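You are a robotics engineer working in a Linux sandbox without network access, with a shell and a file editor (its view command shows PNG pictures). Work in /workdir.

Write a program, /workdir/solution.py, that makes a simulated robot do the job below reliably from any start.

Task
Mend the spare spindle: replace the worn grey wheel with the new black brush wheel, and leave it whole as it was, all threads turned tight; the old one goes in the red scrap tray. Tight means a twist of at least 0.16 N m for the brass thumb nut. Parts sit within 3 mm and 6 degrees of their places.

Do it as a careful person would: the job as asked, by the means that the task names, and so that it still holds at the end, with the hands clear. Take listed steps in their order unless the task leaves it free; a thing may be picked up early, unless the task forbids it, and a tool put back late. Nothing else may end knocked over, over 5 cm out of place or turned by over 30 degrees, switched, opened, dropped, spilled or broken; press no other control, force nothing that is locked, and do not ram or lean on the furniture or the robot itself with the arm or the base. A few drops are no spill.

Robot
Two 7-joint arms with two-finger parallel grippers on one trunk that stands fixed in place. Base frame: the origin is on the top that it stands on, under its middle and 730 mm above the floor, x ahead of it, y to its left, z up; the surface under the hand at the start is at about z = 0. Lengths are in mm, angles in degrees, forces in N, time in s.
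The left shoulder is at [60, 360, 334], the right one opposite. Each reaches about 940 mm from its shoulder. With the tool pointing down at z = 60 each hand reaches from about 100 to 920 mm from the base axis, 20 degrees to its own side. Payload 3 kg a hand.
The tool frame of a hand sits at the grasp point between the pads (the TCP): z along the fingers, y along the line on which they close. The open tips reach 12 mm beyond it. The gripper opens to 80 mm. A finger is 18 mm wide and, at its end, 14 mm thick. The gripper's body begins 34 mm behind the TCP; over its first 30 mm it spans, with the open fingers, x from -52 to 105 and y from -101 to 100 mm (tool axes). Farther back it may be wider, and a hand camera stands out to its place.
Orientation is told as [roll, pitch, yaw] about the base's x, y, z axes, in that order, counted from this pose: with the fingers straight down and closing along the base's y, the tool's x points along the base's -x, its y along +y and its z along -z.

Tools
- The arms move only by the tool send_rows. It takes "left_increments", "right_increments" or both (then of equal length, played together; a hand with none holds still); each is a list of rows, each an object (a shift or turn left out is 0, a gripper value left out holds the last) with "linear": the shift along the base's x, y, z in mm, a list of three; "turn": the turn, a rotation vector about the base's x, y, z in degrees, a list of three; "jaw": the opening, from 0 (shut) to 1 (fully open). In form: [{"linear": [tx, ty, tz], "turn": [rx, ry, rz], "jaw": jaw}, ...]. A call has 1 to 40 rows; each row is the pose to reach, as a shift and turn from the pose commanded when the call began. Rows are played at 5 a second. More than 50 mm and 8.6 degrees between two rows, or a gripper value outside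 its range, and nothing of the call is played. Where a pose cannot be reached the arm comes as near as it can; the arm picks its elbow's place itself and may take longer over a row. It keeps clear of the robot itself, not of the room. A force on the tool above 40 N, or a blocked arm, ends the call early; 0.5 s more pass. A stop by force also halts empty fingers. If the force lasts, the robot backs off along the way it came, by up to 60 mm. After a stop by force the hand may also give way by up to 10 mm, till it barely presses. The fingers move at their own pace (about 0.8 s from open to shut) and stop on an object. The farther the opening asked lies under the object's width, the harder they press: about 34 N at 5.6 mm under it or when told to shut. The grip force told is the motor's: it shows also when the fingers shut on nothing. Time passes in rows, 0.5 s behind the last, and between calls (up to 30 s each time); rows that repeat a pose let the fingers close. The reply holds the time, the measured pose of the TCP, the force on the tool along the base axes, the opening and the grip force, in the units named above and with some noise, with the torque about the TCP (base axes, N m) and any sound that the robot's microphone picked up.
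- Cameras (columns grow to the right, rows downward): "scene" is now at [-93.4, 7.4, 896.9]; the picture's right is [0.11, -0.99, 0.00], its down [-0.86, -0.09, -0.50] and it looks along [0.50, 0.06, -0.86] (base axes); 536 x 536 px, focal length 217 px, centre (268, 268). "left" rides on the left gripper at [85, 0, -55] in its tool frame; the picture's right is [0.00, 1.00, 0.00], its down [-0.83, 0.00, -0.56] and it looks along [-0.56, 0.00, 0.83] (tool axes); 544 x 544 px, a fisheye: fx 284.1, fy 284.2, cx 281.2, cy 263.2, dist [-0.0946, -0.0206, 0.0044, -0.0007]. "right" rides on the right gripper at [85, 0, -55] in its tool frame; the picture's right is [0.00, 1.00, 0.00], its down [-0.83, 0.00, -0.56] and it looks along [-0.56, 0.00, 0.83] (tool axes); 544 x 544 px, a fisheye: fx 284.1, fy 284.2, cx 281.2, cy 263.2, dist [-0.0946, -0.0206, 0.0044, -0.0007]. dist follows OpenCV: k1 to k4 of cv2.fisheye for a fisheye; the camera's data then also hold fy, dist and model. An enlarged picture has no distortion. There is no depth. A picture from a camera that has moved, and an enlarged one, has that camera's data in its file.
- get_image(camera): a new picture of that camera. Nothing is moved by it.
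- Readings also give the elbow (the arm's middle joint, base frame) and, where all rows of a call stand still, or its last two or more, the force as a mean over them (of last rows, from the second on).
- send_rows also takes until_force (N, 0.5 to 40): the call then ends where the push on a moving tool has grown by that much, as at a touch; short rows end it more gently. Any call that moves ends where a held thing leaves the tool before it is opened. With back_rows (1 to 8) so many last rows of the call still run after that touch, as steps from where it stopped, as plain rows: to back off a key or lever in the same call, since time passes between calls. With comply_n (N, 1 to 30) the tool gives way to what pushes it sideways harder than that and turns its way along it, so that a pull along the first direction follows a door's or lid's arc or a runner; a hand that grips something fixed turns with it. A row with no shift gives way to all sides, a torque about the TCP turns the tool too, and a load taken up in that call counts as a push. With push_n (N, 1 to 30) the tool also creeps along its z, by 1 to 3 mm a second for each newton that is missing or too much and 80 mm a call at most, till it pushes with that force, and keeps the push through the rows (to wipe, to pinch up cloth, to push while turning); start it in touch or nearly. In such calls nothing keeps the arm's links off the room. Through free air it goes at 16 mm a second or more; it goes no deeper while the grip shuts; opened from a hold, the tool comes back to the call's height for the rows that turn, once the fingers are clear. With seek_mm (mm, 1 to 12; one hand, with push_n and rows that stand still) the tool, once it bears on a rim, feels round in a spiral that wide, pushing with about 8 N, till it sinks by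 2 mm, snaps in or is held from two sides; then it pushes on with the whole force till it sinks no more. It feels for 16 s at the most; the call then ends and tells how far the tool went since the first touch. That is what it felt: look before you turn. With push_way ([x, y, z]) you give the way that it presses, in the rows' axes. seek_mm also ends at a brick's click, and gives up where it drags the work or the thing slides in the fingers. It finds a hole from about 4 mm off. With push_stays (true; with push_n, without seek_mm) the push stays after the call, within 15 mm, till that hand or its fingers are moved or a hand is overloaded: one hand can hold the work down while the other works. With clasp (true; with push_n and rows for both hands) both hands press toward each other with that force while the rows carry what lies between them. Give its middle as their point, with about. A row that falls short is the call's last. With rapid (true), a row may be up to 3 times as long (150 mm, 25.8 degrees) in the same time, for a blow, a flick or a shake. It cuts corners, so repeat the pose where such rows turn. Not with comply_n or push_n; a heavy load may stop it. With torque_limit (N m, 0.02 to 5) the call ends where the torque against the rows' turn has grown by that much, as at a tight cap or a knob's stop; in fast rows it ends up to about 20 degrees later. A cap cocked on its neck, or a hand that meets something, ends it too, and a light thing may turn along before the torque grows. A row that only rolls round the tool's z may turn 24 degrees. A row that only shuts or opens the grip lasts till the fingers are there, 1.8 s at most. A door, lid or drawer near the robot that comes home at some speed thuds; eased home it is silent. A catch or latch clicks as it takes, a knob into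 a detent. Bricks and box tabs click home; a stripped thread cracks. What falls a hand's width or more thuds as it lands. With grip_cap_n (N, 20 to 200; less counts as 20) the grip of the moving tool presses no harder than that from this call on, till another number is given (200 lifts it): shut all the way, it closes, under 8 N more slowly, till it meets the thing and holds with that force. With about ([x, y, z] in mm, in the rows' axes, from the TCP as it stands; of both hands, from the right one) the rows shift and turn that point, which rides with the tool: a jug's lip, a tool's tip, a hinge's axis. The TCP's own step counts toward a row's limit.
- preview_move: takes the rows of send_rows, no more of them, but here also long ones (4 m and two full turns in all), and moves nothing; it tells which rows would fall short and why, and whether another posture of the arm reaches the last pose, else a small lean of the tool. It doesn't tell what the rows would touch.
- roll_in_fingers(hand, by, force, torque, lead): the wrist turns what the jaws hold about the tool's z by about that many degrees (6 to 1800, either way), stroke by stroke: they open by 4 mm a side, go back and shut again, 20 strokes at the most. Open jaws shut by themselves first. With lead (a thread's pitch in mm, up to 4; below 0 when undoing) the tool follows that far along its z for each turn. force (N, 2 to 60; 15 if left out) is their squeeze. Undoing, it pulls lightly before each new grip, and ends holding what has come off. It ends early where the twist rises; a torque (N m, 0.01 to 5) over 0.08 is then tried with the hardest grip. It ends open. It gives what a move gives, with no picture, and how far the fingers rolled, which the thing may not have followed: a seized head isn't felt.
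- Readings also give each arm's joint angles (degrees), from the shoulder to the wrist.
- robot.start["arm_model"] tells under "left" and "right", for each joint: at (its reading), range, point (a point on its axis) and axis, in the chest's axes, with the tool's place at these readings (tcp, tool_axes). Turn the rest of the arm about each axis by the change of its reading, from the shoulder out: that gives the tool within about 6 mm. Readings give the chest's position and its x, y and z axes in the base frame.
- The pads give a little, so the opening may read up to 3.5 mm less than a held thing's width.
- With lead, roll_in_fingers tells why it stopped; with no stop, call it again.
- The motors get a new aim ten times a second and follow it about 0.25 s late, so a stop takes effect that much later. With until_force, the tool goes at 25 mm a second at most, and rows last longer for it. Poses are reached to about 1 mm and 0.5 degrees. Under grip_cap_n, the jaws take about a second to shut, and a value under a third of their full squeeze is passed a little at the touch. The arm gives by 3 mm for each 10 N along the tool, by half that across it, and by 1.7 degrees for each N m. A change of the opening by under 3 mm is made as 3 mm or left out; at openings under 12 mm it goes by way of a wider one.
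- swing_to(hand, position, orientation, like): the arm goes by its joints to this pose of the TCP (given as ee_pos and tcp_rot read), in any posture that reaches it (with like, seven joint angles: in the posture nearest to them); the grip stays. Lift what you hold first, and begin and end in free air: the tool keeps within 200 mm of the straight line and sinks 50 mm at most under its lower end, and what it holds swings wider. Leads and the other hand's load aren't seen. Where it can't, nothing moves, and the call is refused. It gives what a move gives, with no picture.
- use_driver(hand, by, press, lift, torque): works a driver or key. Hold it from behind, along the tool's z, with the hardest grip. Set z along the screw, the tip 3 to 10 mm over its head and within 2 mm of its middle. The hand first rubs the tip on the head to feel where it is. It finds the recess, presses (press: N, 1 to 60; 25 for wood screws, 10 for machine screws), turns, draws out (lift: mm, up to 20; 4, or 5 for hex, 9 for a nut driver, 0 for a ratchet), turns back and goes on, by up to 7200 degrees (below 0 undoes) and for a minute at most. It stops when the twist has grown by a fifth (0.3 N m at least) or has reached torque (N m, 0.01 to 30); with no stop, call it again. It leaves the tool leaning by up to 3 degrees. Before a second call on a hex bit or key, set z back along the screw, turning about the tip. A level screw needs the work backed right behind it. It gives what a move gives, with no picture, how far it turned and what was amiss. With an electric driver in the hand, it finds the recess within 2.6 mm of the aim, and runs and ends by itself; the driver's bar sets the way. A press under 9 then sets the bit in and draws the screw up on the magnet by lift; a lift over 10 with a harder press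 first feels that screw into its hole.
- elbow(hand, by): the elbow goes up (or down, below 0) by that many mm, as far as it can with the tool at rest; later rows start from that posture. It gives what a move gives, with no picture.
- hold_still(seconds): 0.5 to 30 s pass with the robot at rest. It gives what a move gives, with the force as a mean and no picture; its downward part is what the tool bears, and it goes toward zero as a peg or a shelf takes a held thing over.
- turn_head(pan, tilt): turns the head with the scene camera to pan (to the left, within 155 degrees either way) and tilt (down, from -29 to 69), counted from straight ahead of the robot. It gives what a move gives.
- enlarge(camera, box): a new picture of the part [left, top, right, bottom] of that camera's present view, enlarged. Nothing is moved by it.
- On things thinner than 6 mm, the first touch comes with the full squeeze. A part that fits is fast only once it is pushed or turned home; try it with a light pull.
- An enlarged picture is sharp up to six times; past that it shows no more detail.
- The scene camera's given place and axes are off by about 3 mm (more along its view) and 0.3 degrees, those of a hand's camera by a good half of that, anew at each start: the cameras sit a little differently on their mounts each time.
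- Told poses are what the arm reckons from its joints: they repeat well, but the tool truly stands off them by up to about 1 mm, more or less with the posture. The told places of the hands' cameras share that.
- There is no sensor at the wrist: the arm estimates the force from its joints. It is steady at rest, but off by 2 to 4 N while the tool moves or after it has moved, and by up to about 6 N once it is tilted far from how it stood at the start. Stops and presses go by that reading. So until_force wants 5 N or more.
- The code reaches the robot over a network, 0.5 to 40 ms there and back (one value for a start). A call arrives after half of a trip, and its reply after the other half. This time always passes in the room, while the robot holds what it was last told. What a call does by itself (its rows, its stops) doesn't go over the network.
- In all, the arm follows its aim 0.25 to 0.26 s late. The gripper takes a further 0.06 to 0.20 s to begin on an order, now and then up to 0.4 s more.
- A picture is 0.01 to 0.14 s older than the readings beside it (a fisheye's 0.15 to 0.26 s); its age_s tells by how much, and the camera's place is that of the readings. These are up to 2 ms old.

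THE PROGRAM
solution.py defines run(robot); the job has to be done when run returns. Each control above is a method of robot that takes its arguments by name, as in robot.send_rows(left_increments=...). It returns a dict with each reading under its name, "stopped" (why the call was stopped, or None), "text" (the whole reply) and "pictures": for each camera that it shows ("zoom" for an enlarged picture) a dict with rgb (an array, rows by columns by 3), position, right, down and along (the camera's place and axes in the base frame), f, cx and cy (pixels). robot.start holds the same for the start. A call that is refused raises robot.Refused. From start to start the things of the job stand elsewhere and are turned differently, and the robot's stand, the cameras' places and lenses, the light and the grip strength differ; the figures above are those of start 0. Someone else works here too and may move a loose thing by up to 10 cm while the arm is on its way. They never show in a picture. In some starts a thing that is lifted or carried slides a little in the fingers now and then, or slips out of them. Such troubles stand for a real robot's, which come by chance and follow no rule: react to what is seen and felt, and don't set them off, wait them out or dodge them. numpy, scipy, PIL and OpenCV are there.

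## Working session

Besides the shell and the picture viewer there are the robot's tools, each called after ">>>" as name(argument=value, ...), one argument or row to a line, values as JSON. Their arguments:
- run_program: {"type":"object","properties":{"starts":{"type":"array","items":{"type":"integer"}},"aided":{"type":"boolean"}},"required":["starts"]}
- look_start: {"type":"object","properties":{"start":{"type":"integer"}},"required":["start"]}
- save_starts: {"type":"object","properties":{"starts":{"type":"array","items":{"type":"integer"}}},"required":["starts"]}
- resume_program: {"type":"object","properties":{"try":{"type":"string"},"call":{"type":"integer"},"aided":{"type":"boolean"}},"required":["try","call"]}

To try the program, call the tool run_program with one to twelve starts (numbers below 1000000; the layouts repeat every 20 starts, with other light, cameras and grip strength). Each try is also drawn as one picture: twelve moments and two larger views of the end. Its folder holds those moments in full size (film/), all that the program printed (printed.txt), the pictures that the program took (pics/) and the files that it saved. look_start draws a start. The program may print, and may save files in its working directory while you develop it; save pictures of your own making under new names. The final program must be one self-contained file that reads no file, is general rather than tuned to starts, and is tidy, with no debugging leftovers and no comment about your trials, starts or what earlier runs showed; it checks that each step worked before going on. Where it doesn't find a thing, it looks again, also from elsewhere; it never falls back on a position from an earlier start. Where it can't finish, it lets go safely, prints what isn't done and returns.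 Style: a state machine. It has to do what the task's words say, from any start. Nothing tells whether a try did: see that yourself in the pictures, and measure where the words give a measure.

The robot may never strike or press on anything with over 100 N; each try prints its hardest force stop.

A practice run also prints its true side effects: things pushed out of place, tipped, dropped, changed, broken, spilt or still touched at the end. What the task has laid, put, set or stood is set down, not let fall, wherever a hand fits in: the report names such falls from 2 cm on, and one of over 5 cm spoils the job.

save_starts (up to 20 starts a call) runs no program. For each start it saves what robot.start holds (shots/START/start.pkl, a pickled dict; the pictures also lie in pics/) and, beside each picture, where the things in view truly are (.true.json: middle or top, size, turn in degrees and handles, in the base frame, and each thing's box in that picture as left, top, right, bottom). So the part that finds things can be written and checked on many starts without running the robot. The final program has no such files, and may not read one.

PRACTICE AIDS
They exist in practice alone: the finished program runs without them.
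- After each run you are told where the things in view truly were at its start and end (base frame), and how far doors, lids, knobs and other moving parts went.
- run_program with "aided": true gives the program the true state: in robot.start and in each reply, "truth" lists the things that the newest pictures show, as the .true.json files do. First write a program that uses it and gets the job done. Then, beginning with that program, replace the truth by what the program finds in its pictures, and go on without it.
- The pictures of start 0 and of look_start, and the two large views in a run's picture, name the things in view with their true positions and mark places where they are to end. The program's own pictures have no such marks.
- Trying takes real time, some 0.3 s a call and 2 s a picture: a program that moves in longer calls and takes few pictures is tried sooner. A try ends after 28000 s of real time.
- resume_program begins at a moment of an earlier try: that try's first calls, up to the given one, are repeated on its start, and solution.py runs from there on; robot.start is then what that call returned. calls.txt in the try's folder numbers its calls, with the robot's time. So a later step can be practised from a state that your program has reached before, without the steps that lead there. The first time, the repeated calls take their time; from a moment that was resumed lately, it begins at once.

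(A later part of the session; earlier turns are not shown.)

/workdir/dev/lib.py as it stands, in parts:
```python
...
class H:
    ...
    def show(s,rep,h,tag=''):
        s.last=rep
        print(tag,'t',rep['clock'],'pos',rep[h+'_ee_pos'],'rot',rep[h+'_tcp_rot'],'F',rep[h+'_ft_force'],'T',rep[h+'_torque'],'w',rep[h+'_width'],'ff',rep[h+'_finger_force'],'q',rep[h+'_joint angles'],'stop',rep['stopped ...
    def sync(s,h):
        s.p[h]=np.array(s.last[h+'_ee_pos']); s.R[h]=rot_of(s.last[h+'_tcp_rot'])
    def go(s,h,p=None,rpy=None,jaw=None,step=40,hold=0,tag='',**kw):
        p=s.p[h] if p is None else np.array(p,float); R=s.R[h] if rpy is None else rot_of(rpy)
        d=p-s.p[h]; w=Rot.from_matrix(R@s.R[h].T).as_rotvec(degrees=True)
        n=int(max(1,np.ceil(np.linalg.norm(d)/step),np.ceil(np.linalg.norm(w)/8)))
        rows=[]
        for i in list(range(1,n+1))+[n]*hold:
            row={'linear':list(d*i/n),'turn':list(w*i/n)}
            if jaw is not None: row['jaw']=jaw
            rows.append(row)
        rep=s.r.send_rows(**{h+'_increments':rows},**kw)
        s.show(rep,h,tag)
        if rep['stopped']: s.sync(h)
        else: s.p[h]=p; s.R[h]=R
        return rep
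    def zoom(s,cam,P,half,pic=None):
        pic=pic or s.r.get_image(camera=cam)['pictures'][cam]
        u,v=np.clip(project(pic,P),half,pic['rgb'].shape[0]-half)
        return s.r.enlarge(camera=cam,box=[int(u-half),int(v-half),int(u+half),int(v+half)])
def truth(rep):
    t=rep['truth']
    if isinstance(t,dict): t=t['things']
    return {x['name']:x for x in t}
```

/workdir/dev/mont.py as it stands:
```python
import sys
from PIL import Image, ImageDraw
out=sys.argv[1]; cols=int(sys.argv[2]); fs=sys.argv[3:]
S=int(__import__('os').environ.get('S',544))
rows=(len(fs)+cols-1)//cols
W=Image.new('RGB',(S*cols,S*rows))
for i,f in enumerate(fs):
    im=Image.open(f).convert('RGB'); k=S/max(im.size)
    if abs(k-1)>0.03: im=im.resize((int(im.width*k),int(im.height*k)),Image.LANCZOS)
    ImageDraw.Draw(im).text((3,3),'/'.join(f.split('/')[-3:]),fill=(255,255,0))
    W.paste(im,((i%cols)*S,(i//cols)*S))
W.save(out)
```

View /workdir/pics/m.png

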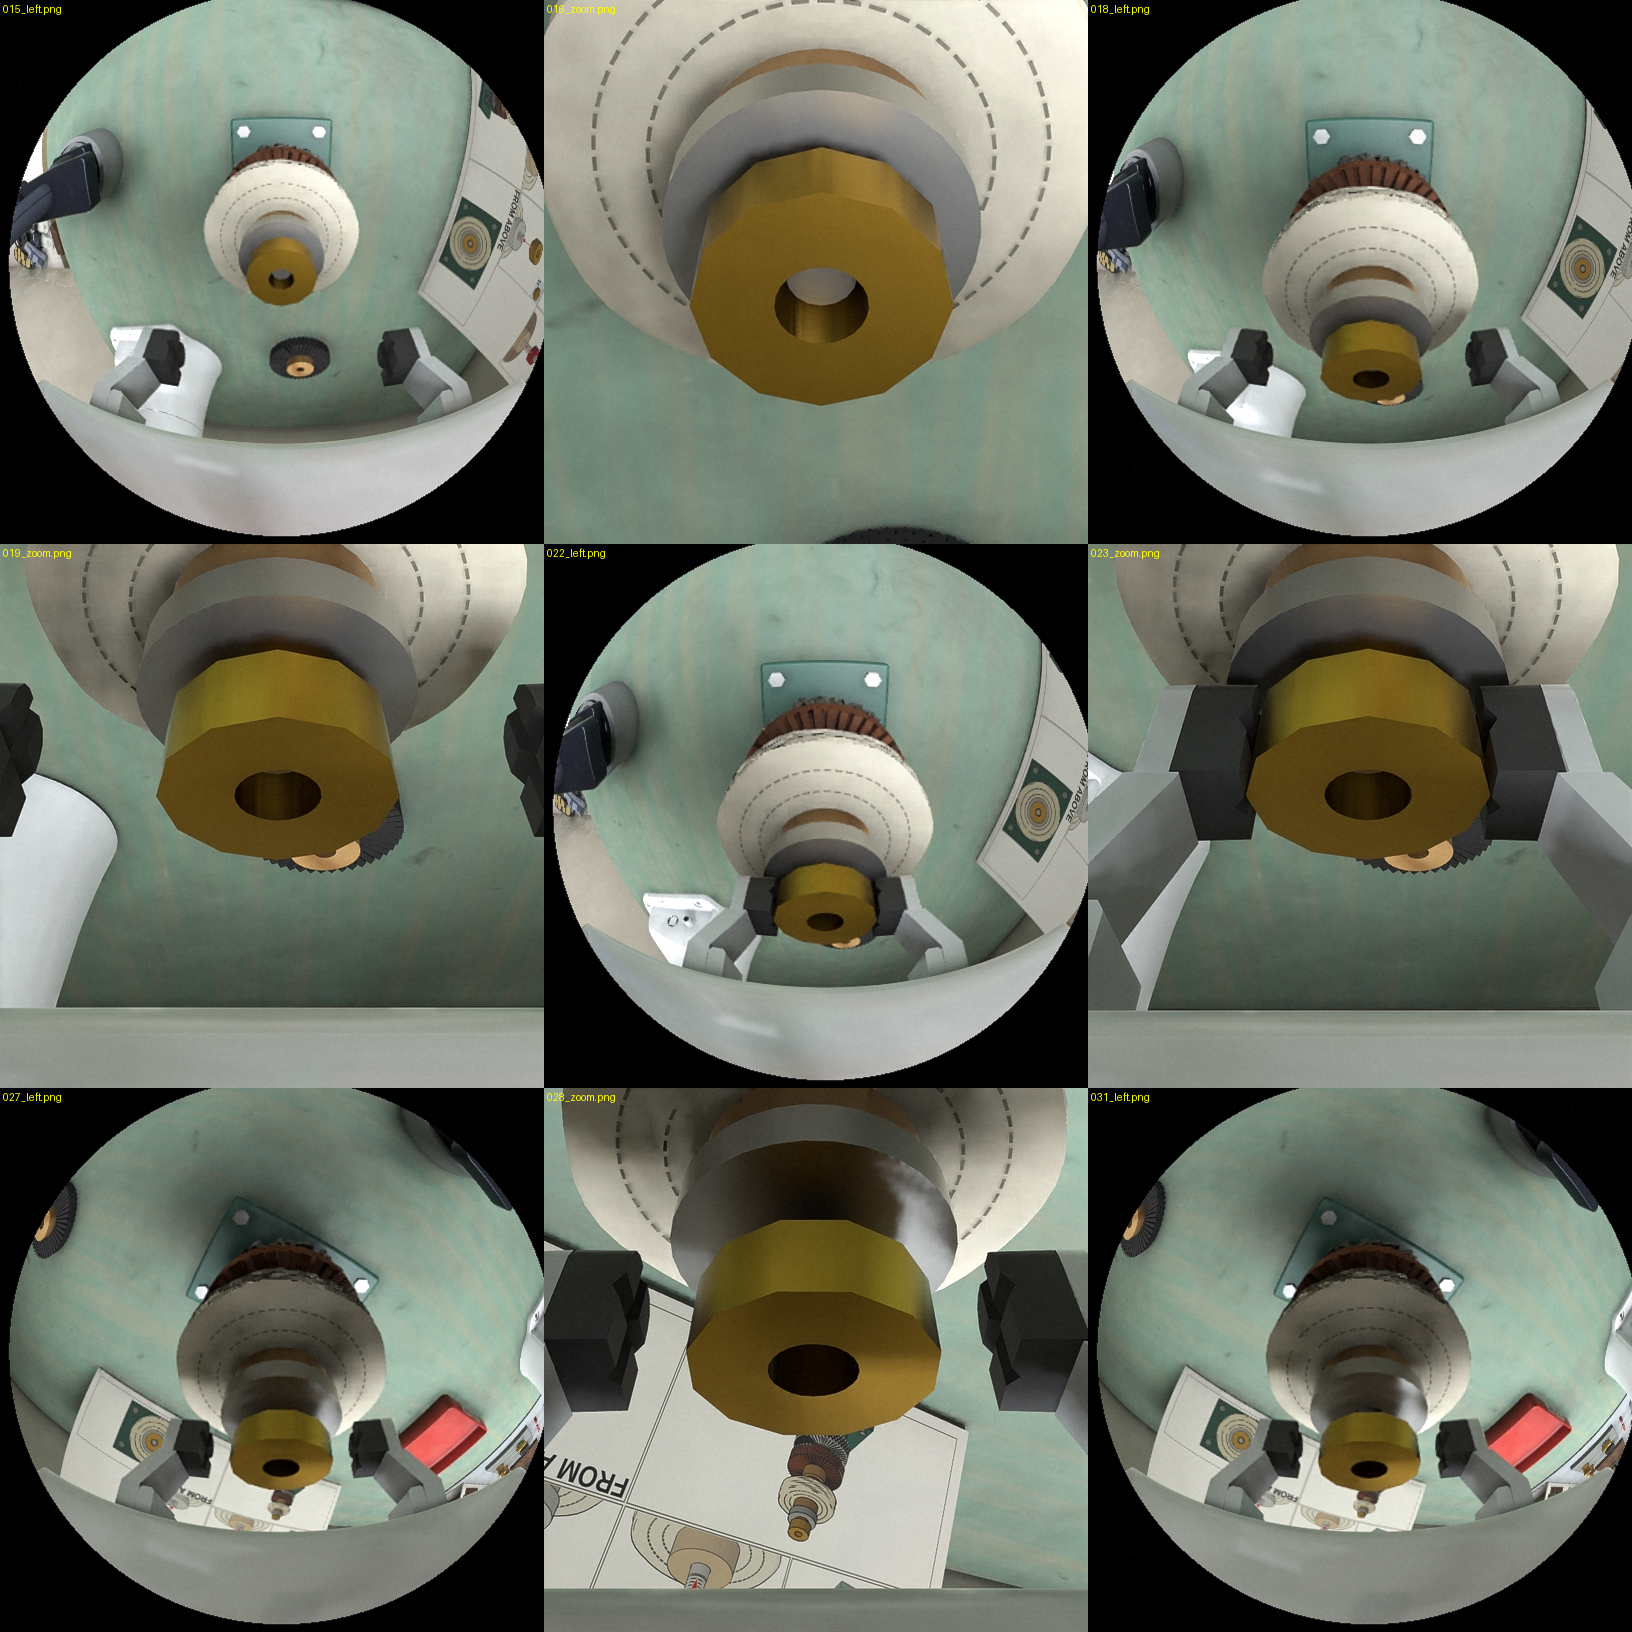

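```bash
cd /workdir; tail -5 runs/004_start2/calls.txt; cat > dev/e3.py <<'EOF'
def run(robot):
    h=H(robot)
    sp=np.array([235.,-45,164])
    for i in range(3):
        r=robot.roll_in_fingers(hand='left',by=-720,force=15,lead=-1.5,torque=1.0)
        print([l for l in r['text'].split('\n') if not l.startswith(('left_','right_','chest','head'))])
        h.show(r,'left'); h.sync('left')
        print(truth(robot.get_image(camera='left'))['brass thumb nut'])
        if r['left_width']<37: break
    h.go('left',[235,-45,220],hold=2)
    h.zoom('left',[235,-45,190],100)
    h.go('left',[235,120,220],[0,0,-90])
    h.go('left',[190,120,40])
    h.go('left',[190,120,5],step=5,until_force=6)
    h.go('left',jaw=0.7,hold=2)
    h.go('left',[190,120,60]); h.zoom('left',[190,120,17],70)
    h.go('left',[235,100,230])
    h.go('left',[235,-45,220],jaw=0.9); h.zoom('left',[235,-45,160],70)
    h.go('left',[235,-45,156],hold=2); h.zoom('left',[235,-45,155],100)
    h.go('left',jaw=0,hold=4)
    h.go('left',[235,-45,200],step=10,hold=2); h.zoom('left',[235,-45,190],100)
    h.go('left',[260,120,220])
    h.go('left',[260,120,30])
    h.go('left',[260,120,5],step=5,until_force=6)
    h.go('left',jaw=0.9,hold=2)
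    h.go('left',[260,120,60]); h.zoom('left',[260,120,9],70)
    h.go('left',[235,100,230])
    h.go('left',[235,-45,220],jaw=0.8); h.zoom('left',[235,-45,150],70)
    h.go('left',[235,-45,146],hold=2); h.zoom('left',[235,-45,146],100)
    h.go('left',jaw=0,hold=4)
    h.go('left',[235,-45,220],step=10,hold=2); h.zoom('left',[235,-45,210],120)
    h.go('left',[350,130,220])
    h.go('left',[350,130,50])
    h.go('left',[350,130,15],step=5,until_force=6)
    h.go('left',jaw=0.9,hold=2)
    h.go('left',[350,130,90]); h.zoom('left',[350,130,30],90)
    h.go('left',[235,100,230])
    h.go('left',[235,-45,220],jaw=0.8); h.zoom('left',[235,-45,140],70)
    h.go('left',[235,5,190],jaw=1); h.zoom('left',[235,-45,140],70)
    h.go('left',[235,-45,220],jaw=0,hold=3)
    h.go('left',[235,-45,170],step=5,until_force=6,tag='tip on shaft')
    h.go('left',[235,-45,200],jaw=0.8,hold=2)
    h.go('left',[235,-45,115],step=5,until_force=6,tag='palm on shaft')
    h.go('left',[235,-45,220],jaw=1)
    # pictures of the gripper from the side
    h.go('left',[330,50,330],[0,0,0])
    h.go('right',[330,-120,330],[0,0,90])
    h.go('right',[330,-120,400],[0,0,90])
    rep=robot.get_image(camera='scene')
    h.zoom('scene',[330,50,370],55)
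    h.go('left',[330,50,330],[60,0,0])
    h.zoom('scene',[330,50,370],55)
    h.go('left',[330,50,330],[0,-50,-90])
    h.zoom('scene',[330,50,370],55)
EOF
cat dev/lib.py dev/e3.py > solution.py
```

```text
27 143.1 s get_image
28 143.1 s enlarge
29 207.2 s roll_in_fingers
30 207.3 s get_image
31 207.3 s enlarge
```

>>> resume_program(
  try="runs/004_start2",
  call=31,
  aided=true,
)

```text
start 2: the program crashed; ended at 253 s after 8 calls; force stops 4, the hardest at 40 N; side effects: spindle nut is still touched; picture: runs/005_start2/film.png
truly, at the start (base frame, mm): black brush wheel middle [266.0, -331.0, 15.0], turned -44.0 degrees; brown brush wheel middle [235.0, -45.0, 85.0], turned -90.0 degrees; calico mop middle [235.0, -45.0, 131.0], turned -90.0 degrees; clamp flange middle [235.0, -45.0, 151.0], turned -90.0 degrees; brass thumb nut middle [235.0, -45.0, 164.0], turned -90.0 degrees; worn grey wheel middle [235.0, -45.0, 55.0], turned -90.0 degrees; spindle scrap top [325.0, 285.0, 4.0], turned -90.0 degrees; leaflet middle [554.0, -1.0, 133.0], turned -98.0 degrees
truly, at the end (base frame, mm): black brush wheel middle [266.0, -331.0, 15.0], turned -44.0 degrees; brown brush wheel middle [235.0, -45.0, 85.0], turned -90.0 degrees; calico mop middle [235.0, -45.0, 131.0], turned -90.0 degrees; clamp flange middle [235.0, -45.0, 151.0], turned -90.0 degrees; brass thumb nut middle [235.0, -45.0, 174.0], turned 17.0 degrees; worn grey wheel middle [235.0, -45.0, 55.0], turned -90.0 degrees; spindle scrap top [325.0, 285.0, 4.0], turned -90.0 degrees; leaflet middle [554.0, -1.0, 133.0], turned -98.0 degrees; red scrap tray middle [325.0, 285.0, 15.0], turned -90.0 degrees
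['clock: 250.5', 'stops so far: 1, the hardest at 40 N', 'stopped: the force on the tool passed its limit at 40 N (the readings are from after the stop); the commanded pose is now the measured one', 'fingers rolled: -414.0', 'strokes: 4']
 t 250.5 pos [235.0, -45.1, 185.0] rot [-0.2, 0.3, -82.2] F [-1.0, 1.9, 1.7] T [-0.12, 0.06, -0.26] w 35.0 ff 19.1 q [36.3, -4.3, 30.7, 147.7, 3.9, 36.4, -18.5] stop the force on the tool passed its limit at 40 N (the readings are from after the stop); the commanded pose is now the measured one
{'name': 'brass thumb nut', 'centre': [235.0, -45.0, 174.0], 'size': [36.0, 36.0, 17.0], 'yaw': 17.0, 'tilt': 0, 'foot_top_z': [165.0, 182.0]}
 t 251.4 pos [235.0, -44.1, 187.8] rot [-0.3, 0.4, -82.5] F [-0.1, 2.3, 2.1] T [-0.34, -0.04, -0.16] w 34.8 ff 33.8 q [36.3, -4.8, 30.6, 147.6, 4.3, 37.1, -19.1] stop stopped in row 2 (left hand): the force on the tool passed its limit at 40 N (the readings are from after the stop); the commanded pose is now the measured one
 t 252.3 pos [234.8, -42.0, 188.5] rot [-0.3, -0.3, -83.5] F [0.2, 1.4, 1.9] T [-0.14, -0.03, -0.22] w 34.8 ff 33.0 q [36.5, -5.5, 30.4, 148.4, 5.4, 36.3, -21.0] stop stopped in row 2 (left hand): the force on the tool passed its limit at 40 N (the readings are from after the stop); the commanded pose is now the measured one
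 t 253.2 pos [234.7, -39.3, 188.2] rot [-0.3, -1.8, -84.0] F [0.0, 4.2, 1.5] T [0.12, 0.03, -0.06] w 34.3 ff 33.2 q [36.9, -6.5, 30.0, 149.9, 7.2, 34.3, -23.1] stop stopped in row 2 (left hand): the force on the tool passed its limit at 40 N (the readings are from after the stop); the commanded pose is now the measured one
Traceback (most recent call last):
  File "solution.py", line 58, in run
    h.go('left',[190,120,5],step=5,until_force=6)
    ~~~~^^^^^^^^^^^^^^^^^^^^^^^^^^^^^^^^^^^^^^^^^
  File "solution.py", line 32, in go
    rep=s.r.send_rows(**{h+'_increments':rows},**kw)
Refused: the rows must be a list of 1 to 40 entries
```

```bash
cd /workdir; ls runs
```

```text
002_start2
003_start2
004_start2
005_start2
```

```bash
cd /workdir/runs/005_start2; cat calls.txt | tail -9; ls pics film; cd pics;  python3 /workdir/dev/mont.py /workdir/pics/m.png 3 ../../004_start2/pics/032_zoom.png ../../004_start2/pics/036_zoom.png $(ls *.png | tail -3) ../film/11*.png
```

```text
30 207.3 s get_image
31 207.3 s enlarge
32 250.5 s roll_in_fingers
33 250.5 s get_image
34 251.4 s send_rows
35 251.4 s get_image
36 251.4 s enlarge
37 252.3 s send_rows
38 253.2 s send_rows
film:
00_0s.png
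01_6s.png
02_6s.png
03_12s.png
04_80s.png
05_80s.png
06_143s.png
07_143s.png
08_207s.png
09_250s.png
10_250s.png
11_253s.png

pics:
037_zoom.json
037_zoom.png
040_left.json
040_left.png
042_left.json
042_left.png
043_zoom.json
043_zoom.png
```

View /workdir/pics/m.png

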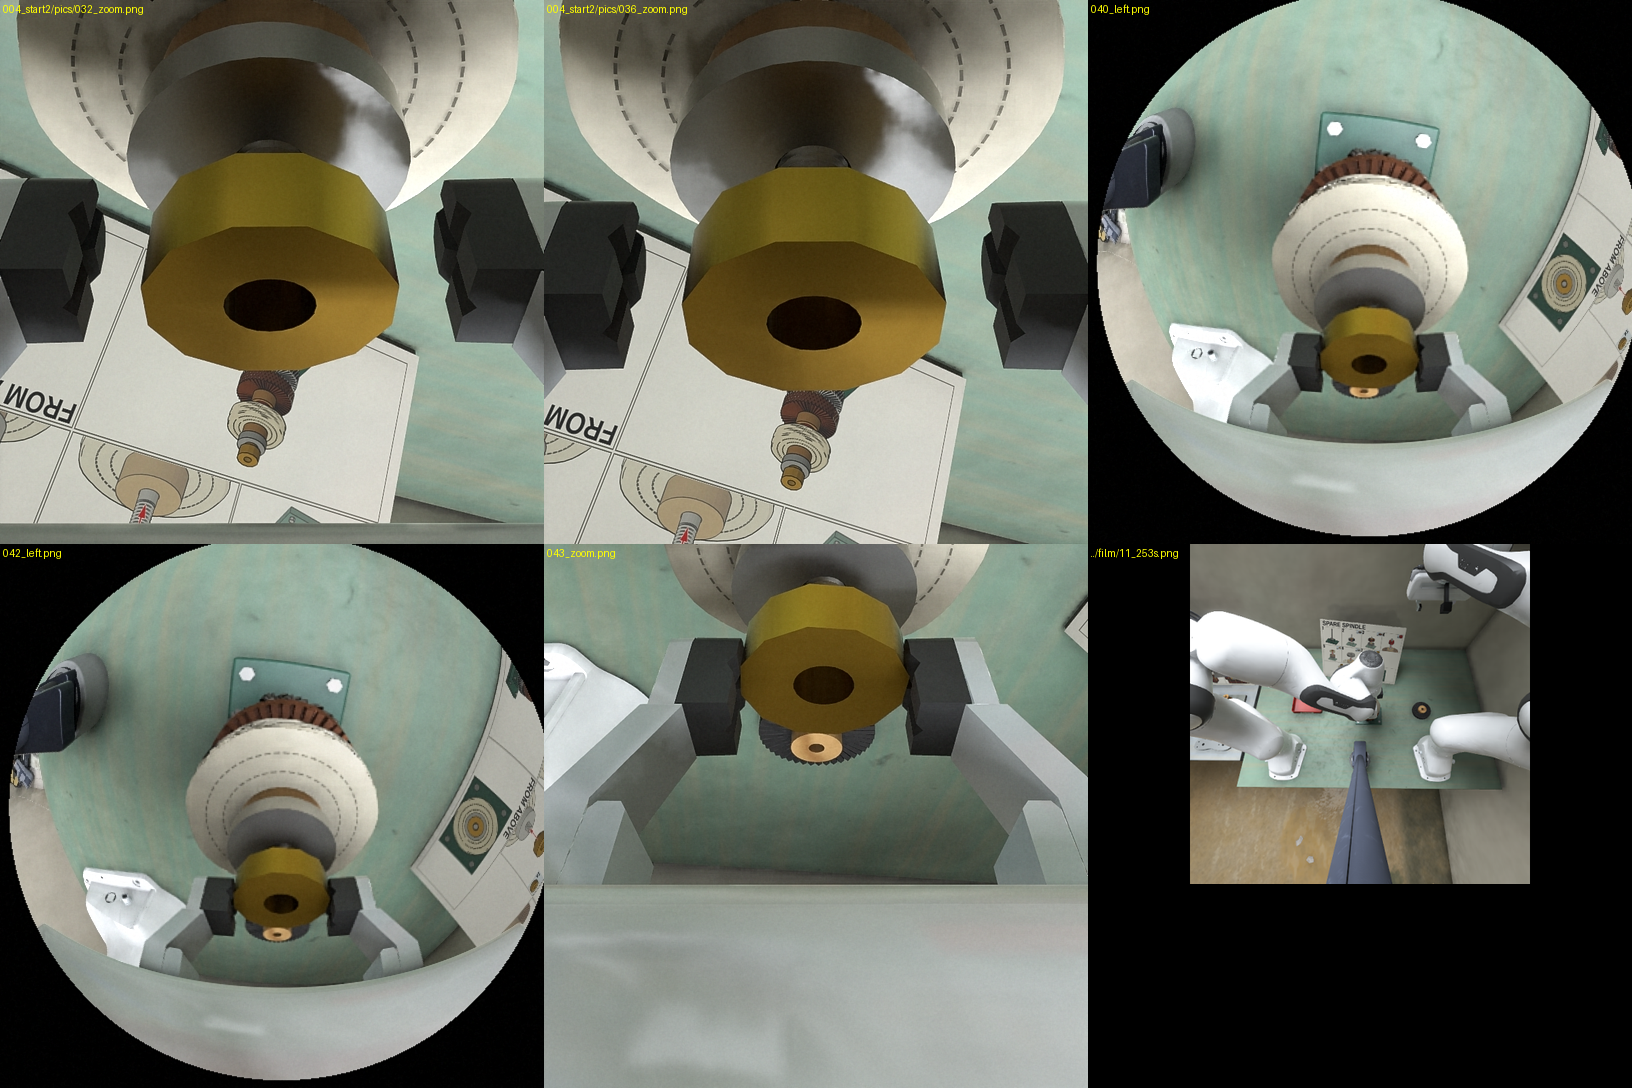

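View /workdir/runs/005_start2/film.png

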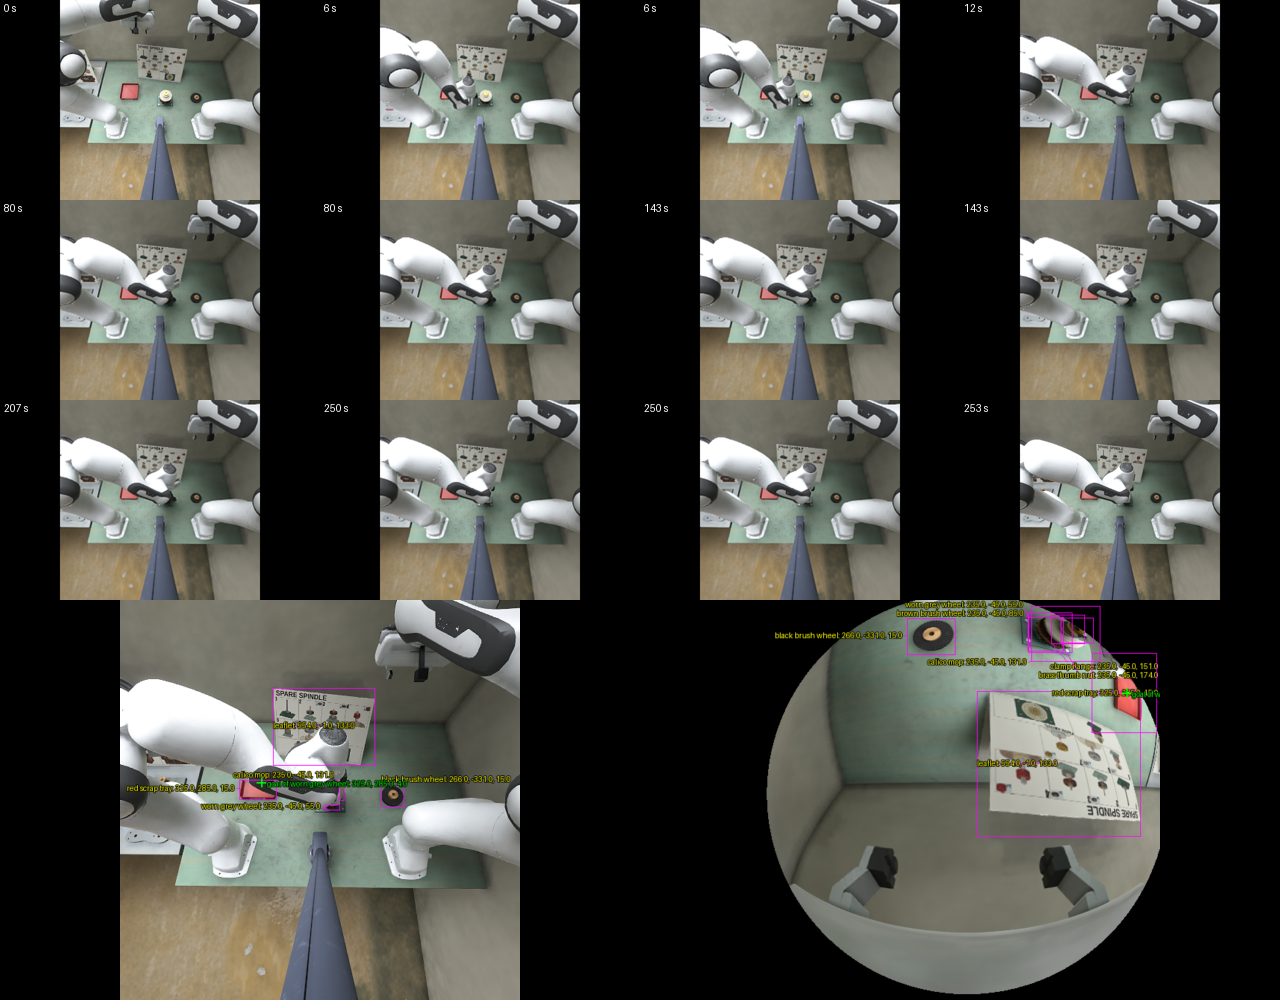

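```bash
cd /workdir; cat > dev/e4.py <<'EOF'
def nut(rep):
    t=truth(rep).get('brass thumb nut'); print('      nut',t and (t['centre'],t['yaw'],t['tilt'],t['foot_top_z']), [l for l in rep['text'].split('\n') if not l.startswith(('left_','right_','chest','head','clock','left joints'))])
def run(robot):
    h=H(robot)
    nut(robot.get_image(camera='left'))
    z=178.5
    h.go('left',[235,-45,z],[0,0,-60]); h.go('left',[235,-45,z],[0,0,-150])
    nut(h.go('left',jaw=0,hold=4))
    y=-150
    for i in range(8):
        y+=30
        r=h.go('left',[235,-45,z],[0,0,y],torque_limit=0.3); nut(r)
        r=h.go('left',[235,-45,z+5],[0,0,y],step=1,until_force=7,tag='pull'); nut(r)
        if not r['stopped']: break
        h.go('left',[235,-45,z],[0,0,y])
    nut(h.zoom('left',[235,-45,175],90))
EOF
cat dev/lib.py dev/e4.py > solution.py
```

```text
(no output)
```

>>> resume_program(
  try="runs/004_start2",
  call=31,
  aided=true,
)

```text
start 2: the program ran to its end; ended at 221 s after 11 calls; force stops 0; side effects: spindle nut is still touched; picture: runs/006_start2/film.png
truly, at the start (base frame, mm): black brush wheel middle [266.0, -331.0, 15.0], turned -44.0 degrees; brown brush wheel middle [235.0, -45.0, 85.0], turned -90.0 degrees; calico mop middle [235.0, -45.0, 131.0], turned -90.0 degrees; clamp flange middle [235.0, -45.0, 151.0], turned -90.0 degrees; brass thumb nut middle [235.0, -45.0, 164.0], turned -90.0 degrees; worn grey wheel middle [235.0, -45.0, 55.0], turned -90.0 degrees; spindle scrap top [325.0, 285.0, 4.0], turned -90.0 degrees; leaflet middle [554.0, -1.0, 133.0], turned -98.0 degrees
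truly, at the end (base frame, mm): black brush wheel middle [266.0, -331.0, 15.0], turned -44.0 degrees; brown brush wheel middle [235.0, -45.0, 85.0], turned -90.0 degrees; calico mop middle [235.0, -45.0, 131.0], turned -90.0 degrees; clamp flange middle [235.0, -45.0, 151.0], turned -90.0 degrees; brass thumb nut middle [235.0, -45.0, 178.0], turned 26.0 degrees; worn grey wheel middle [235.0, -45.0, 55.0], turned -90.0 degrees; spindle scrap top [325.0, 285.0, 4.0], turned -90.0 degrees; leaflet middle [554.0, -1.0, 133.0], turned -98.0 degrees; red scrap tray middle [325.0, 285.0, 15.0], turned -90.0 degrees
-60.3] F [0.1, 0.7, -0.9] T [-0.01, 0.0, -0.05] w 53.5 ff 0.0 q [34.7, -3.5, 32.4, 148.2, 3.1, 34.7, 4.3] stop None
 t 213.2 pos [234.5, -45.1, 178.6] rot [0.0, -0.1, -149.9] F [-2.4, 2.1, 1.4] T [-0.26, -0.35, -0.07] w 53.5 ff 0.1 q [38.5, -3.3, 28.5, 148.1, 2.9, 34.9, -85.3] stop None
 t 215.1 pos [234.6, -45.3, 178.7] rot [0.0, -0.1, -149.8] F [-0.8, -0.2, 1.6] T [-0.19, -0.22, -0.05] w 34.6 ff 35.3 q [38.5, -3.3, 28.5, 148.1, 2.8, 34.9, -85.2] stop None
      nut ([235.0, -45.0, 174.0], 15.0, 0, [165.0, 182.0]) []
 t 216.0 pos [234.5, -45.4, 178.6] rot [0.1, -0.1, -146.6] F [0.0, 1.6, 0.8] T [-0.14, -0.07, -0.15] w 35.3 ff 35.0 q [38.3, -3.3, 28.6, 148.1, 2.9, 34.8, -82.0] stop stopped in row 2 (left hand): the torque grew by the amount asked; the commanded pose is now the measured one
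      nut ([235.0, -45.0, 174.0], 10.0, 0, [165.0, 182.0]) ['stopped in row 2 (left hand): the torque grew by the amount asked; the commanded pose is now the measured one']
pull t 217.1 pos [234.5, -45.6, 178.9] rot [0.1, -0.1, -140.2] F [-1.2, 0.5, 1.6] T [0.09, -0.06, -0.06] w 35.5 ff 34.2 q [38.1, -3.3, 28.9, 148.1, 2.9, 34.8, -75.7] stop stopped in row 3 (left hand): the force on the tool changed by as much as was asked; the commanded pose now lies on the row's line, as far along as the tool got
      nut ([235.0, -45.0, 174.0], 13.0, 0, [165.0, 182.0]) ["stopped in row 3 (left hand): the force on the tool changed by as much as was asked; the commanded pose now lies on the row's line, as far along as the tool got"]
 t 218.3 pos [235.4, -44.9, 178.8] rot [0.0, -0.1, -119.7] F [-2.4, 0.9, 1.4] T [-0.04, -0.09, -0.02] w 34.8 ff 34.9 q [37.2, -3.4, 29.7, 148.2, 3.0, 34.7, -55.3] stop None
 t 219.1 pos [235.2, -45.2, 178.8] rot [0.0, -0.1, -117.1] F [-1.7, 1.3, 0.4] T [-0.06, -0.2, -0.08] w 35.3 ff 35.0 q [37.1, -3.4, 29.9, 148.1, 3.0, 34.7, -52.7] stop stopped in row 2 (left hand): the torque grew by the amount asked; the commanded pose is now the measured one
      nut ([235.0, -45.0, 174.0], 11.0, 0, [165.0, 182.0]) ['stopped in row 2 (left hand): the torque grew by the amount asked; the commanded pose is now the measured one']
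pull t 220.7 pos [235.5, -45.3, 183.4] rot [0.1, -0.1, -90.0] F [-0.7, 0.5, -1.1] T [0.13, -0.08, -0.06] w 35.5 ff 34.9 q [35.9, -4.2, 31.1, 148.0, 3.6, 35.5, -26.0] stop None
      nut ([235.0, -45.0, 178.0], 26.0, 0, [169.0, 186.0]) []
      nut ([235.0, -45.0, 178.0], 26.0, 0, [169.0, 186.0]) ['2.24 times; it has an f, cx and cy of its own']
```

```bash
cd /workdir; cat runs/006*/printed.txt | cut -c1-330
```

```text
      nut ([235.0, -45.0, 174.0], 16.0, 0, [165.0, 182.0]) ['taken']
 t 210.3 pos [234.1, -45.3, 178.7] rot [0.1, -0.1, -60.3] F [0.1, 0.7, -0.9] T [-0.01, 0.0, -0.05] w 53.5 ff 0.0 q [34.7, -3.5, 32.4, 148.2, 3.1, 34.7, 4.3] stop None
 t 213.2 pos [234.5, -45.1, 178.6] rot [0.0, -0.1, -149.9] F [-2.4, 2.1, 1.4] T [-0.26, -0.35, -0.07] w 53.5 ff 0.1 q [38.5, -3.3, 28.5, 148.1, 2.9, 34.9, -85.3] stop None
 t 215.1 pos [234.6, -45.3, 178.7] rot [0.0, -0.1, -149.8] F [-0.8, -0.2, 1.6] T [-0.19, -0.22, -0.05] w 34.6 ff 35.3 q [38.5, -3.3, 28.5, 148.1, 2.8, 34.9, -85.2] stop None
      nut ([235.0, -45.0, 174.0], 15.0, 0, [165.0, 182.0]) []
 t 216.0 pos [234.5, -45.4, 178.6] rot [0.1, -0.1, -146.6] F [0.0, 1.6, 0.8] T [-0.14, -0.07, -0.15] w 35.3 ff 35.0 q [38.3, -3.3, 28.6, 148.1, 2.9, 34.8, -82.0] stop stopped in row 2 (left hand): the torque grew by the amount asked; the commanded pose is now the measured one
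      nut ([235.0, -45.0, 174.0], 10.0, 0, [165.0, 182.0]) ['stopped in row 2 (left hand): the torque grew by the amount asked; the commanded pose is now the measured one']
pull t 217.1 pos [234.5, -45.6, 178.9] rot [0.1, -0.1, -140.2] F [-1.2, 0.5, 1.6] T [0.09, -0.06, -0.06] w 35.5 ff 34.2 q [38.1, -3.3, 28.9, 148.1, 2.9, 34.8, -75.7] stop stopped in row 3 (left hand): the force on the tool changed by as much as was asked; the commanded pose now lies on the row's line, as far along as the tool go
      nut ([235.0, -45.0, 174.0], 13.0, 0, [165.0, 182.0]) ["stopped in row 3 (left hand): the force on the tool changed by as much as was asked; the commanded pose now lies on the row's line, as far along as the tool got"]
 t 218.3 pos [235.4, -44.9, 178.8] rot [0.0, -0.1, -119.7] F [-2.4, 0.9, 1.4] T [-0.04, -0.09, -0.02] w 34.8 ff 34.9 q [37.2, -3.4, 29.7, 148.2, 3.0, 34.7, -55.3] stop None
 t 219.1 pos [235.2, -45.2, 178.8] rot [0.0, -0.1, -117.1] F [-1.7, 1.3, 0.4] T [-0.06, -0.2, -0.08] w 35.3 ff 35.0 q [37.1, -3.4, 29.9, 148.1, 3.0, 34.7, -52.7] stop stopped in row 2 (left hand): the torque grew by the amount asked; the commanded pose is now the measured one
      nut ([235.0, -45.0, 174.0], 11.0, 0, [165.0, 182.0]) ['stopped in row 2 (left hand): the torque grew by the amount asked; the commanded pose is now the measured one']
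pull t 220.7 pos [235.5, -45.3, 183.4] rot [0.1, -0.1, -90.0] F [-0.7, 0.5, -1.1] T [0.13, -0.08, -0.06] w 35.5 ff 34.9 q [35.9, -4.2, 31.1, 148.0, 3.6, 35.5, -26.0] stop None
      nut ([235.0, -45.0, 178.0], 26.0, 0, [169.0, 186.0]) []
      nut ([235.0, -45.0, 178.0], 26.0, 0, [169.0, 186.0]) ['2.24 times; it has an f, cx and cy of its own']
```

```bash
cd /workdir; python3 - <<'EOF'
s=open('dev/lib.py').read()
s=s.replace("'q',rep[h+'_joint angles'],'stop',rep['stopped'])","'q',[round(x) for x in rep[h+'_joint angles']],'stop',rep['stopped'] and rep['stopped'][:70])")
s=s.replace("n=int(max(1,np.ceil(np.linalg.norm(d)/step),np.ceil(np.linalg.norm(w)/8)))","n=int(min(40-hold,max(1,np.ceil(np.linalg.norm(d)/step),np.ceil(np.linalg.norm(w)/astep))))").replace("step=40,hold=0","step=40,astep=8,hold=0")
open('dev/lib.py','w').write(s)
EOF
cat > dev/e4.py <<'EOF'
def nut(rep):
    t=truth(rep).get('brass thumb nut'); print('      nut',t and (t['centre'],t['yaw'],t['tilt'],t['foot_top_z']), [l for l in rep['text'].split('\n') if not l.startswith(('left_','right_','chest','head','clock','left joints','stopped'))])
def run(robot):
    h=H(robot)
    z=178.5
    h.go('left',[235,-45,z],[0,0,-60],astep=20); h.go('left',[235,-45,z],[0,0,-150],astep=20)
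    nut(h.go('left',jaw=0,hold=4))
    y=-150
    for d in [-60,30,15,10,5,5,5,5,5,5,5,5,10,10,10,10]:
        y+=d
        r=h.go('left',[235,-45,z],[0,0,y],hold=1); nut(r)
    for dz in (0.5,1,1.5,2,3,4):
        r=h.go('left',[235,-45,z+dz],[0,0,y],hold=1,tag='pull'); nut(r)
EOF
cat dev/lib.py dev/e4.py > solution.py
```

```text
(no output)
```

>>> resume_program(
  try="runs/004_start2",
  call=31,
  aided=true,
)

```text
start 2: the program ran to its end; ended at 236 s after 25 calls; force stops 0; side effects: spindle nut is still touched; picture: runs/007_start2/film.png
truly, at the start (base frame, mm): black brush wheel middle [266.0, -331.0, 15.0], turned -44.0 degrees; brown brush wheel middle [235.0, -45.0, 85.0], turned -90.0 degrees; calico mop middle [235.0, -45.0, 131.0], turned -90.0 degrees; clamp flange middle [235.0, -45.0, 151.0], turned -90.0 degrees; brass thumb nut middle [235.0, -45.0, 164.0], turned -90.0 degrees; worn grey wheel middle [235.0, -45.0, 55.0], turned -90.0 degrees; spindle scrap top [325.0, 285.0, 4.0], turned -90.0 degrees; leaflet middle [554.0, -1.0, 133.0], turned -98.0 degrees
truly, at the end (base frame, mm): black brush wheel middle [266.0, -331.0, 15.0], turned -44.0 degrees; brown brush wheel middle [235.0, -45.0, 85.0], turned -90.0 degrees; calico mop middle [235.0, -45.0, 131.0], turned -90.0 degrees; clamp flange middle [235.0, -45.0, 151.0], turned -90.0 degrees; brass thumb nut middle [235.0, -45.0, 178.0], turned 91.0 degrees; worn grey wheel middle [235.0, -45.0, 55.0], turned -90.0 degrees; spindle scrap top [325.0, 285.0, 4.0], turned -90.0 degrees; leaflet middle [554.0, -1.0, 133.0], turned -98.0 degrees; red scrap tray middle [325.0, 285.0, 15.0], turned -90.0 degrees
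nut ([235.0, -45.0, 174.0], 46.0, 0, [165.0, 182.0]) []
 t 225.6 pos [234.7, -45.3, 178.6] rot [-0.1, -0.3, -114.8] F [-0.7, -0.1, 0.9] T [0.02, -0.01, -0.08] w 34.6 ff 35.2 q [37, -3, 30, 148, 3, 35, -51] stop None
      nut ([235.0, -45.0, 174.0], 51.0, 0, [165.0, 182.0]) []
 t 226.7 pos [234.7, -44.9, 178.6] rot [-0.1, -0.3, -104.8] F [-2.8, 0.1, 0.5] T [-0.03, -0.13, -0.12] w 34.6 ff 35.4 q [37, -3, 30, 148, 4, 35, -41] stop None
      nut ([235.0, -45.0, 174.0], 61.0, 0, [165.0, 182.0]) []
 t 227.8 pos [234.7, -44.9, 178.6] rot [-0.1, -0.3, -94.7] F [-0.4, 1.6, 0.7] T [-0.15, -0.1, -0.12] w 34.6 ff 34.8 q [36, -4, 31, 148, 4, 35, -31] stop None
      nut ([235.0, -45.0, 174.0], 71.0, 0, [165.0, 182.0]) []
 t 228.9 pos [235.0, -45.0, 178.7] rot [-0.1, 0.2, -84.9] F [-1.6, 1.1, 1.0] T [-0.07, -0.21, -0.01] w 34.6 ff 34.8 q [36, -3, 31, 148, 3, 35, -20] stop None
      nut ([235.0, -45.0, 174.0], 81.0, 0, [165.0, 183.0]) []
 t 230.0 pos [234.8, -45.0, 178.6] rot [-0.1, 0.1, -74.7] F [-0.4, -0.8, 0.8] T [0.06, -0.01, -0.06] w 34.6 ff 35.3 q [35, -3, 32, 148, 3, 35, -10] stop None
      nut ([235.0, -45.0, 174.0], 91.0, 0, [165.0, 183.0]) []
pull t 231.0 pos [234.8, -45.0, 178.6] rot [-0.1, 0.1, -74.8] F [-0.3, -0.7, 0.8] T [0.07, -0.02, -0.06] w 34.6 ff 34.8 q [35, -3, 32, 148, 3, 35, -10] stop None
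      nut ([235.0, -45.0, 174.0], 91.0, 0, [165.0, 183.0]) []
pull t 231.9 pos [234.7, -45.1, 179.4] rot [-0.1, 0.1, -74.8] F [0.1, -0.5, 0.7] T [0.05, 0.03, -0.05] w 34.6 ff 35.2 q [35, -4, 32, 148, 3, 35, -11] stop None
      nut ([235.0, -45.0, 175.0], 91.0, 0, [166.0, 183.0]) []
pull t 232.8 pos [235.0, -45.0, 180.0] rot [-0.1, 0.1, -74.8] F [-0.2, -0.6, 0.7] T [0.08, -0.04, -0.07] w 34.6 ff 34.8 q [35, -4, 32, 148, 3, 35, -11] stop None
      nut ([235.0, -45.0, 175.0], 91.0, 0, [167.0, 184.0]) []
pull t 233.7 pos [235.0, -45.0, 179.9] rot [-0.1, 0.1, -74.8] F [-0.2, -0.5, 0.7] T [0.08, -0.05, -0.06] w 34.6 ff 34.9 q [35, -4, 32, 148, 3, 35, -11] stop None
      nut ([235.0, -45.0, 175.0], 91.0, 0, [167.0, 184.0]) []
pull t 234.6 pos [235.0, -45.1, 181.8] rot [-0.1, 0.1, -74.8] F [-1.4, -0.5, 0.2] T [0.01, -0.12, -0.08] w 34.6 ff 35.2 q [35, -4, 32, 148, 4, 36, -11] stop None
      nut ([235.0, -45.0, 177.0], 91.0, 0, [168.0, 186.0]) []
pull t 235.6 pos [235.0, -45.0, 182.3] rot [-0.1, 0.1, -74.8] F [-1.3, 0.3, 0.3] T [0.02, -0.11, -0.1] w 34.6 ff 35.2 q [35, -4, 32, 148, 4, 36, -11] stop None
      nut ([235.0, -45.0, 178.0], 91.0, 0, [169.0, 186.0]) []
```

```bash
cd /workdir; cat runs/007*/printed.txt | cut -c1-330 | head -30
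```

```text
 t 208.8 pos [233.9, -44.5, 178.3] rot [0.1, -0.2, -60.2] F [-0.5, 0.9, 2.2] T [-0.14, 0.02, -0.15] w 53.5 ff 0.0 q [35, -4, 32, 148, 3, 34, 4] stop None
 t 210.4 pos [234.9, -44.9, 178.6] rot [-0.1, -0.2, -150.1] F [0.4, 0.7, -0.9] T [-0.04, 0.06, -0.06] w 53.5 ff 0.0 q [39, -3, 28, 148, 3, 35, -86] stop None
 t 212.1 pos [234.9, -45.1, 178.6] rot [-0.1, -0.2, -150.0] F [1.1, -0.8, 0.2] T [0.0, 0.01, -0.08] w 34.6 ff 35.1 q [39, -3, 28, 148, 3, 35, -86] stop None
      nut ([235.0, -45.0, 174.0], 15.0, 0, [165.0, 182.0]) []
 t 214.4 pos [234.9, -45.0, 178.3] rot [-0.1, -0.2, 150.1] F [-2.0, 1.1, -0.1] T [-0.08, -0.26, -0.11] w 34.6 ff 35.2 q [41, -3, 26, 148, 2, 35, -145] stop None
      nut ([235.0, -45.0, 174.0], -45.0, 0, [165.0, 182.0]) []
 t 215.9 pos [234.9, -45.1, 178.4] rot [-0.1, -0.2, -180.0] F [0.1, 0.2, 1.8] T [-0.02, 0.02, -0.03] w 34.6 ff 35.3 q [40, -3, 27, 148, 3, 35, -115] stop None
      nut ([235.0, -45.0, 174.0], -15.0, 0, [165.0, 182.0]) []
 t 217.1 pos [234.9, -45.1, 178.5] rot [-0.1, -0.2, -165.0] F [-1.9, -0.5, 1.6] T [0.04, -0.16, -0.03] w 34.6 ff 34.9 q [39, -3, 28, 148, 3, 35, -101] stop None
      nut ([235.0, -45.0, 174.0], 0.0, 0, [165.0, 182.0]) []
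 t 218.2 pos [234.9, -45.1, 178.5] rot [-0.1, -0.2, -155.1] F [-0.3, 0.2, 0.2] T [-0.04, -0.07, -0.12] w 34.6 ff 35.0 q [39, -3, 28, 148, 3, 35, -91] stop None
      nut ([235.0, -45.0, 174.0], 10.0, 0, [165.0, 182.0]) []
 t 219.1 pos [234.8, -45.2, 178.6] rot [-0.1, -0.2, -150.0] F [-0.7, 0.6, 0.5] T [-0.06, -0.11, -0.09] w 34.6 ff 34.9 q [38, -3, 28, 148, 3, 35, -86] stop None
      nut ([235.0, -45.0, 174.0], 15.0, 0, [165.0, 182.0]) []
 t 220.0 pos [234.8, -45.2, 178.6] rot [-0.1, -0.3, -145.0] F [-1.5, 0.2, -0.2] T [-0.01, -0.04, -0.16] w 34.6 ff 34.9 q [38, -3, 29, 148, 3, 35, -81] stop None
      nut ([235.0, -45.0, 174.0], 20.0, 0, [165.0, 182.0]) []
 t 220.9 pos [234.8, -45.2, 178.6] rot [-0.1, -0.3, -139.9] F [-1.1, -0.3, 1.0] T [0.16, -0.18, -0.01] w 34.6 ff 34.9 q [38, -3, 29, 148, 3, 35, -76] stop None
      nut ([235.0, -45.0, 174.0], 25.0, 0, [165.0, 182.0]) []
 t 221.9 pos [234.8, -45.2, 178.6] rot [-0.1, -0.3, -134.9] F [-1.0, 1.2, 0.6] T [-0.17, -0.01, 0.01] w 34.6 ff 35.0 q [38, -3, 29, 148, 3, 35, -71] stop None
      nut ([235.0, -45.0, 174.0], 30.0, 0, [165.0, 182.0]) []
 t 222.8 pos [234.8, -45.2, 178.6] rot [-0.1, -0.3, -129.9] F [-1.5, 0.1, 0.8] T [0.05, -0.09, -0.07] w 34.6 ff 34.9 q [38, -3, 29, 148, 3, 35, -66] stop None
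      nut ([235.0, -45.0, 174.0], 35.0, 0, [165.0, 182.0]) []
 t 223.7 pos [234.8, -45.2, 178.6] rot [-0.1, -0.3, -124.9] F [-0.9, 0.0, 1.1] T [0.06, -0.09, -0.08] w 34.6 ff 34.6 q [38, -3, 30, 148, 3, 35, -61] stop None
      nut ([235.0, -45.0, 174.0], 41.0, 0, [165.0, 182.0]) []
 t 224.6 pos [234.8, -45.2, 178.6] rot [-0.1, -0.3, -119.8] F [-2.4, 0.3, 1.2] T [-0.01, -0.22, -0.05] w 34.6 ff 35.0 q [37, -3, 30, 148, 3, 35, -56] stop None
      nut ([235.0, -45.0, 174.0], 46.0, 0, [165.0, 182.0]) []
 t 225.6 pos [234.7, -45.3, 178.6] rot [-0.1, -0.3, -114.8] F [-0.7, -0.1, 0.9] T [0.02, -0.01, -0.08] w 34.6 ff 35.2 q [37, -3, 30, 148, 3, 35, -51] stop None
      nut ([235.0, -45.0, 174.0], 51.0, 0, [165.0, 182.0]) []
 t 226.7 pos [234.7, -44.9, 178.6] rot [-0.1, -0.3, -104.8] F [-2.8, 0.1, 0.5] T [-0.03, -0.13, -0.12] w 34.6 ff 35.4 q [37, -3, 30, 148, 4, 35, -41] stop None
      nut ([235.0, -45.0, 174.0], 61.0, 0, [165.0, 182.0]) []
```

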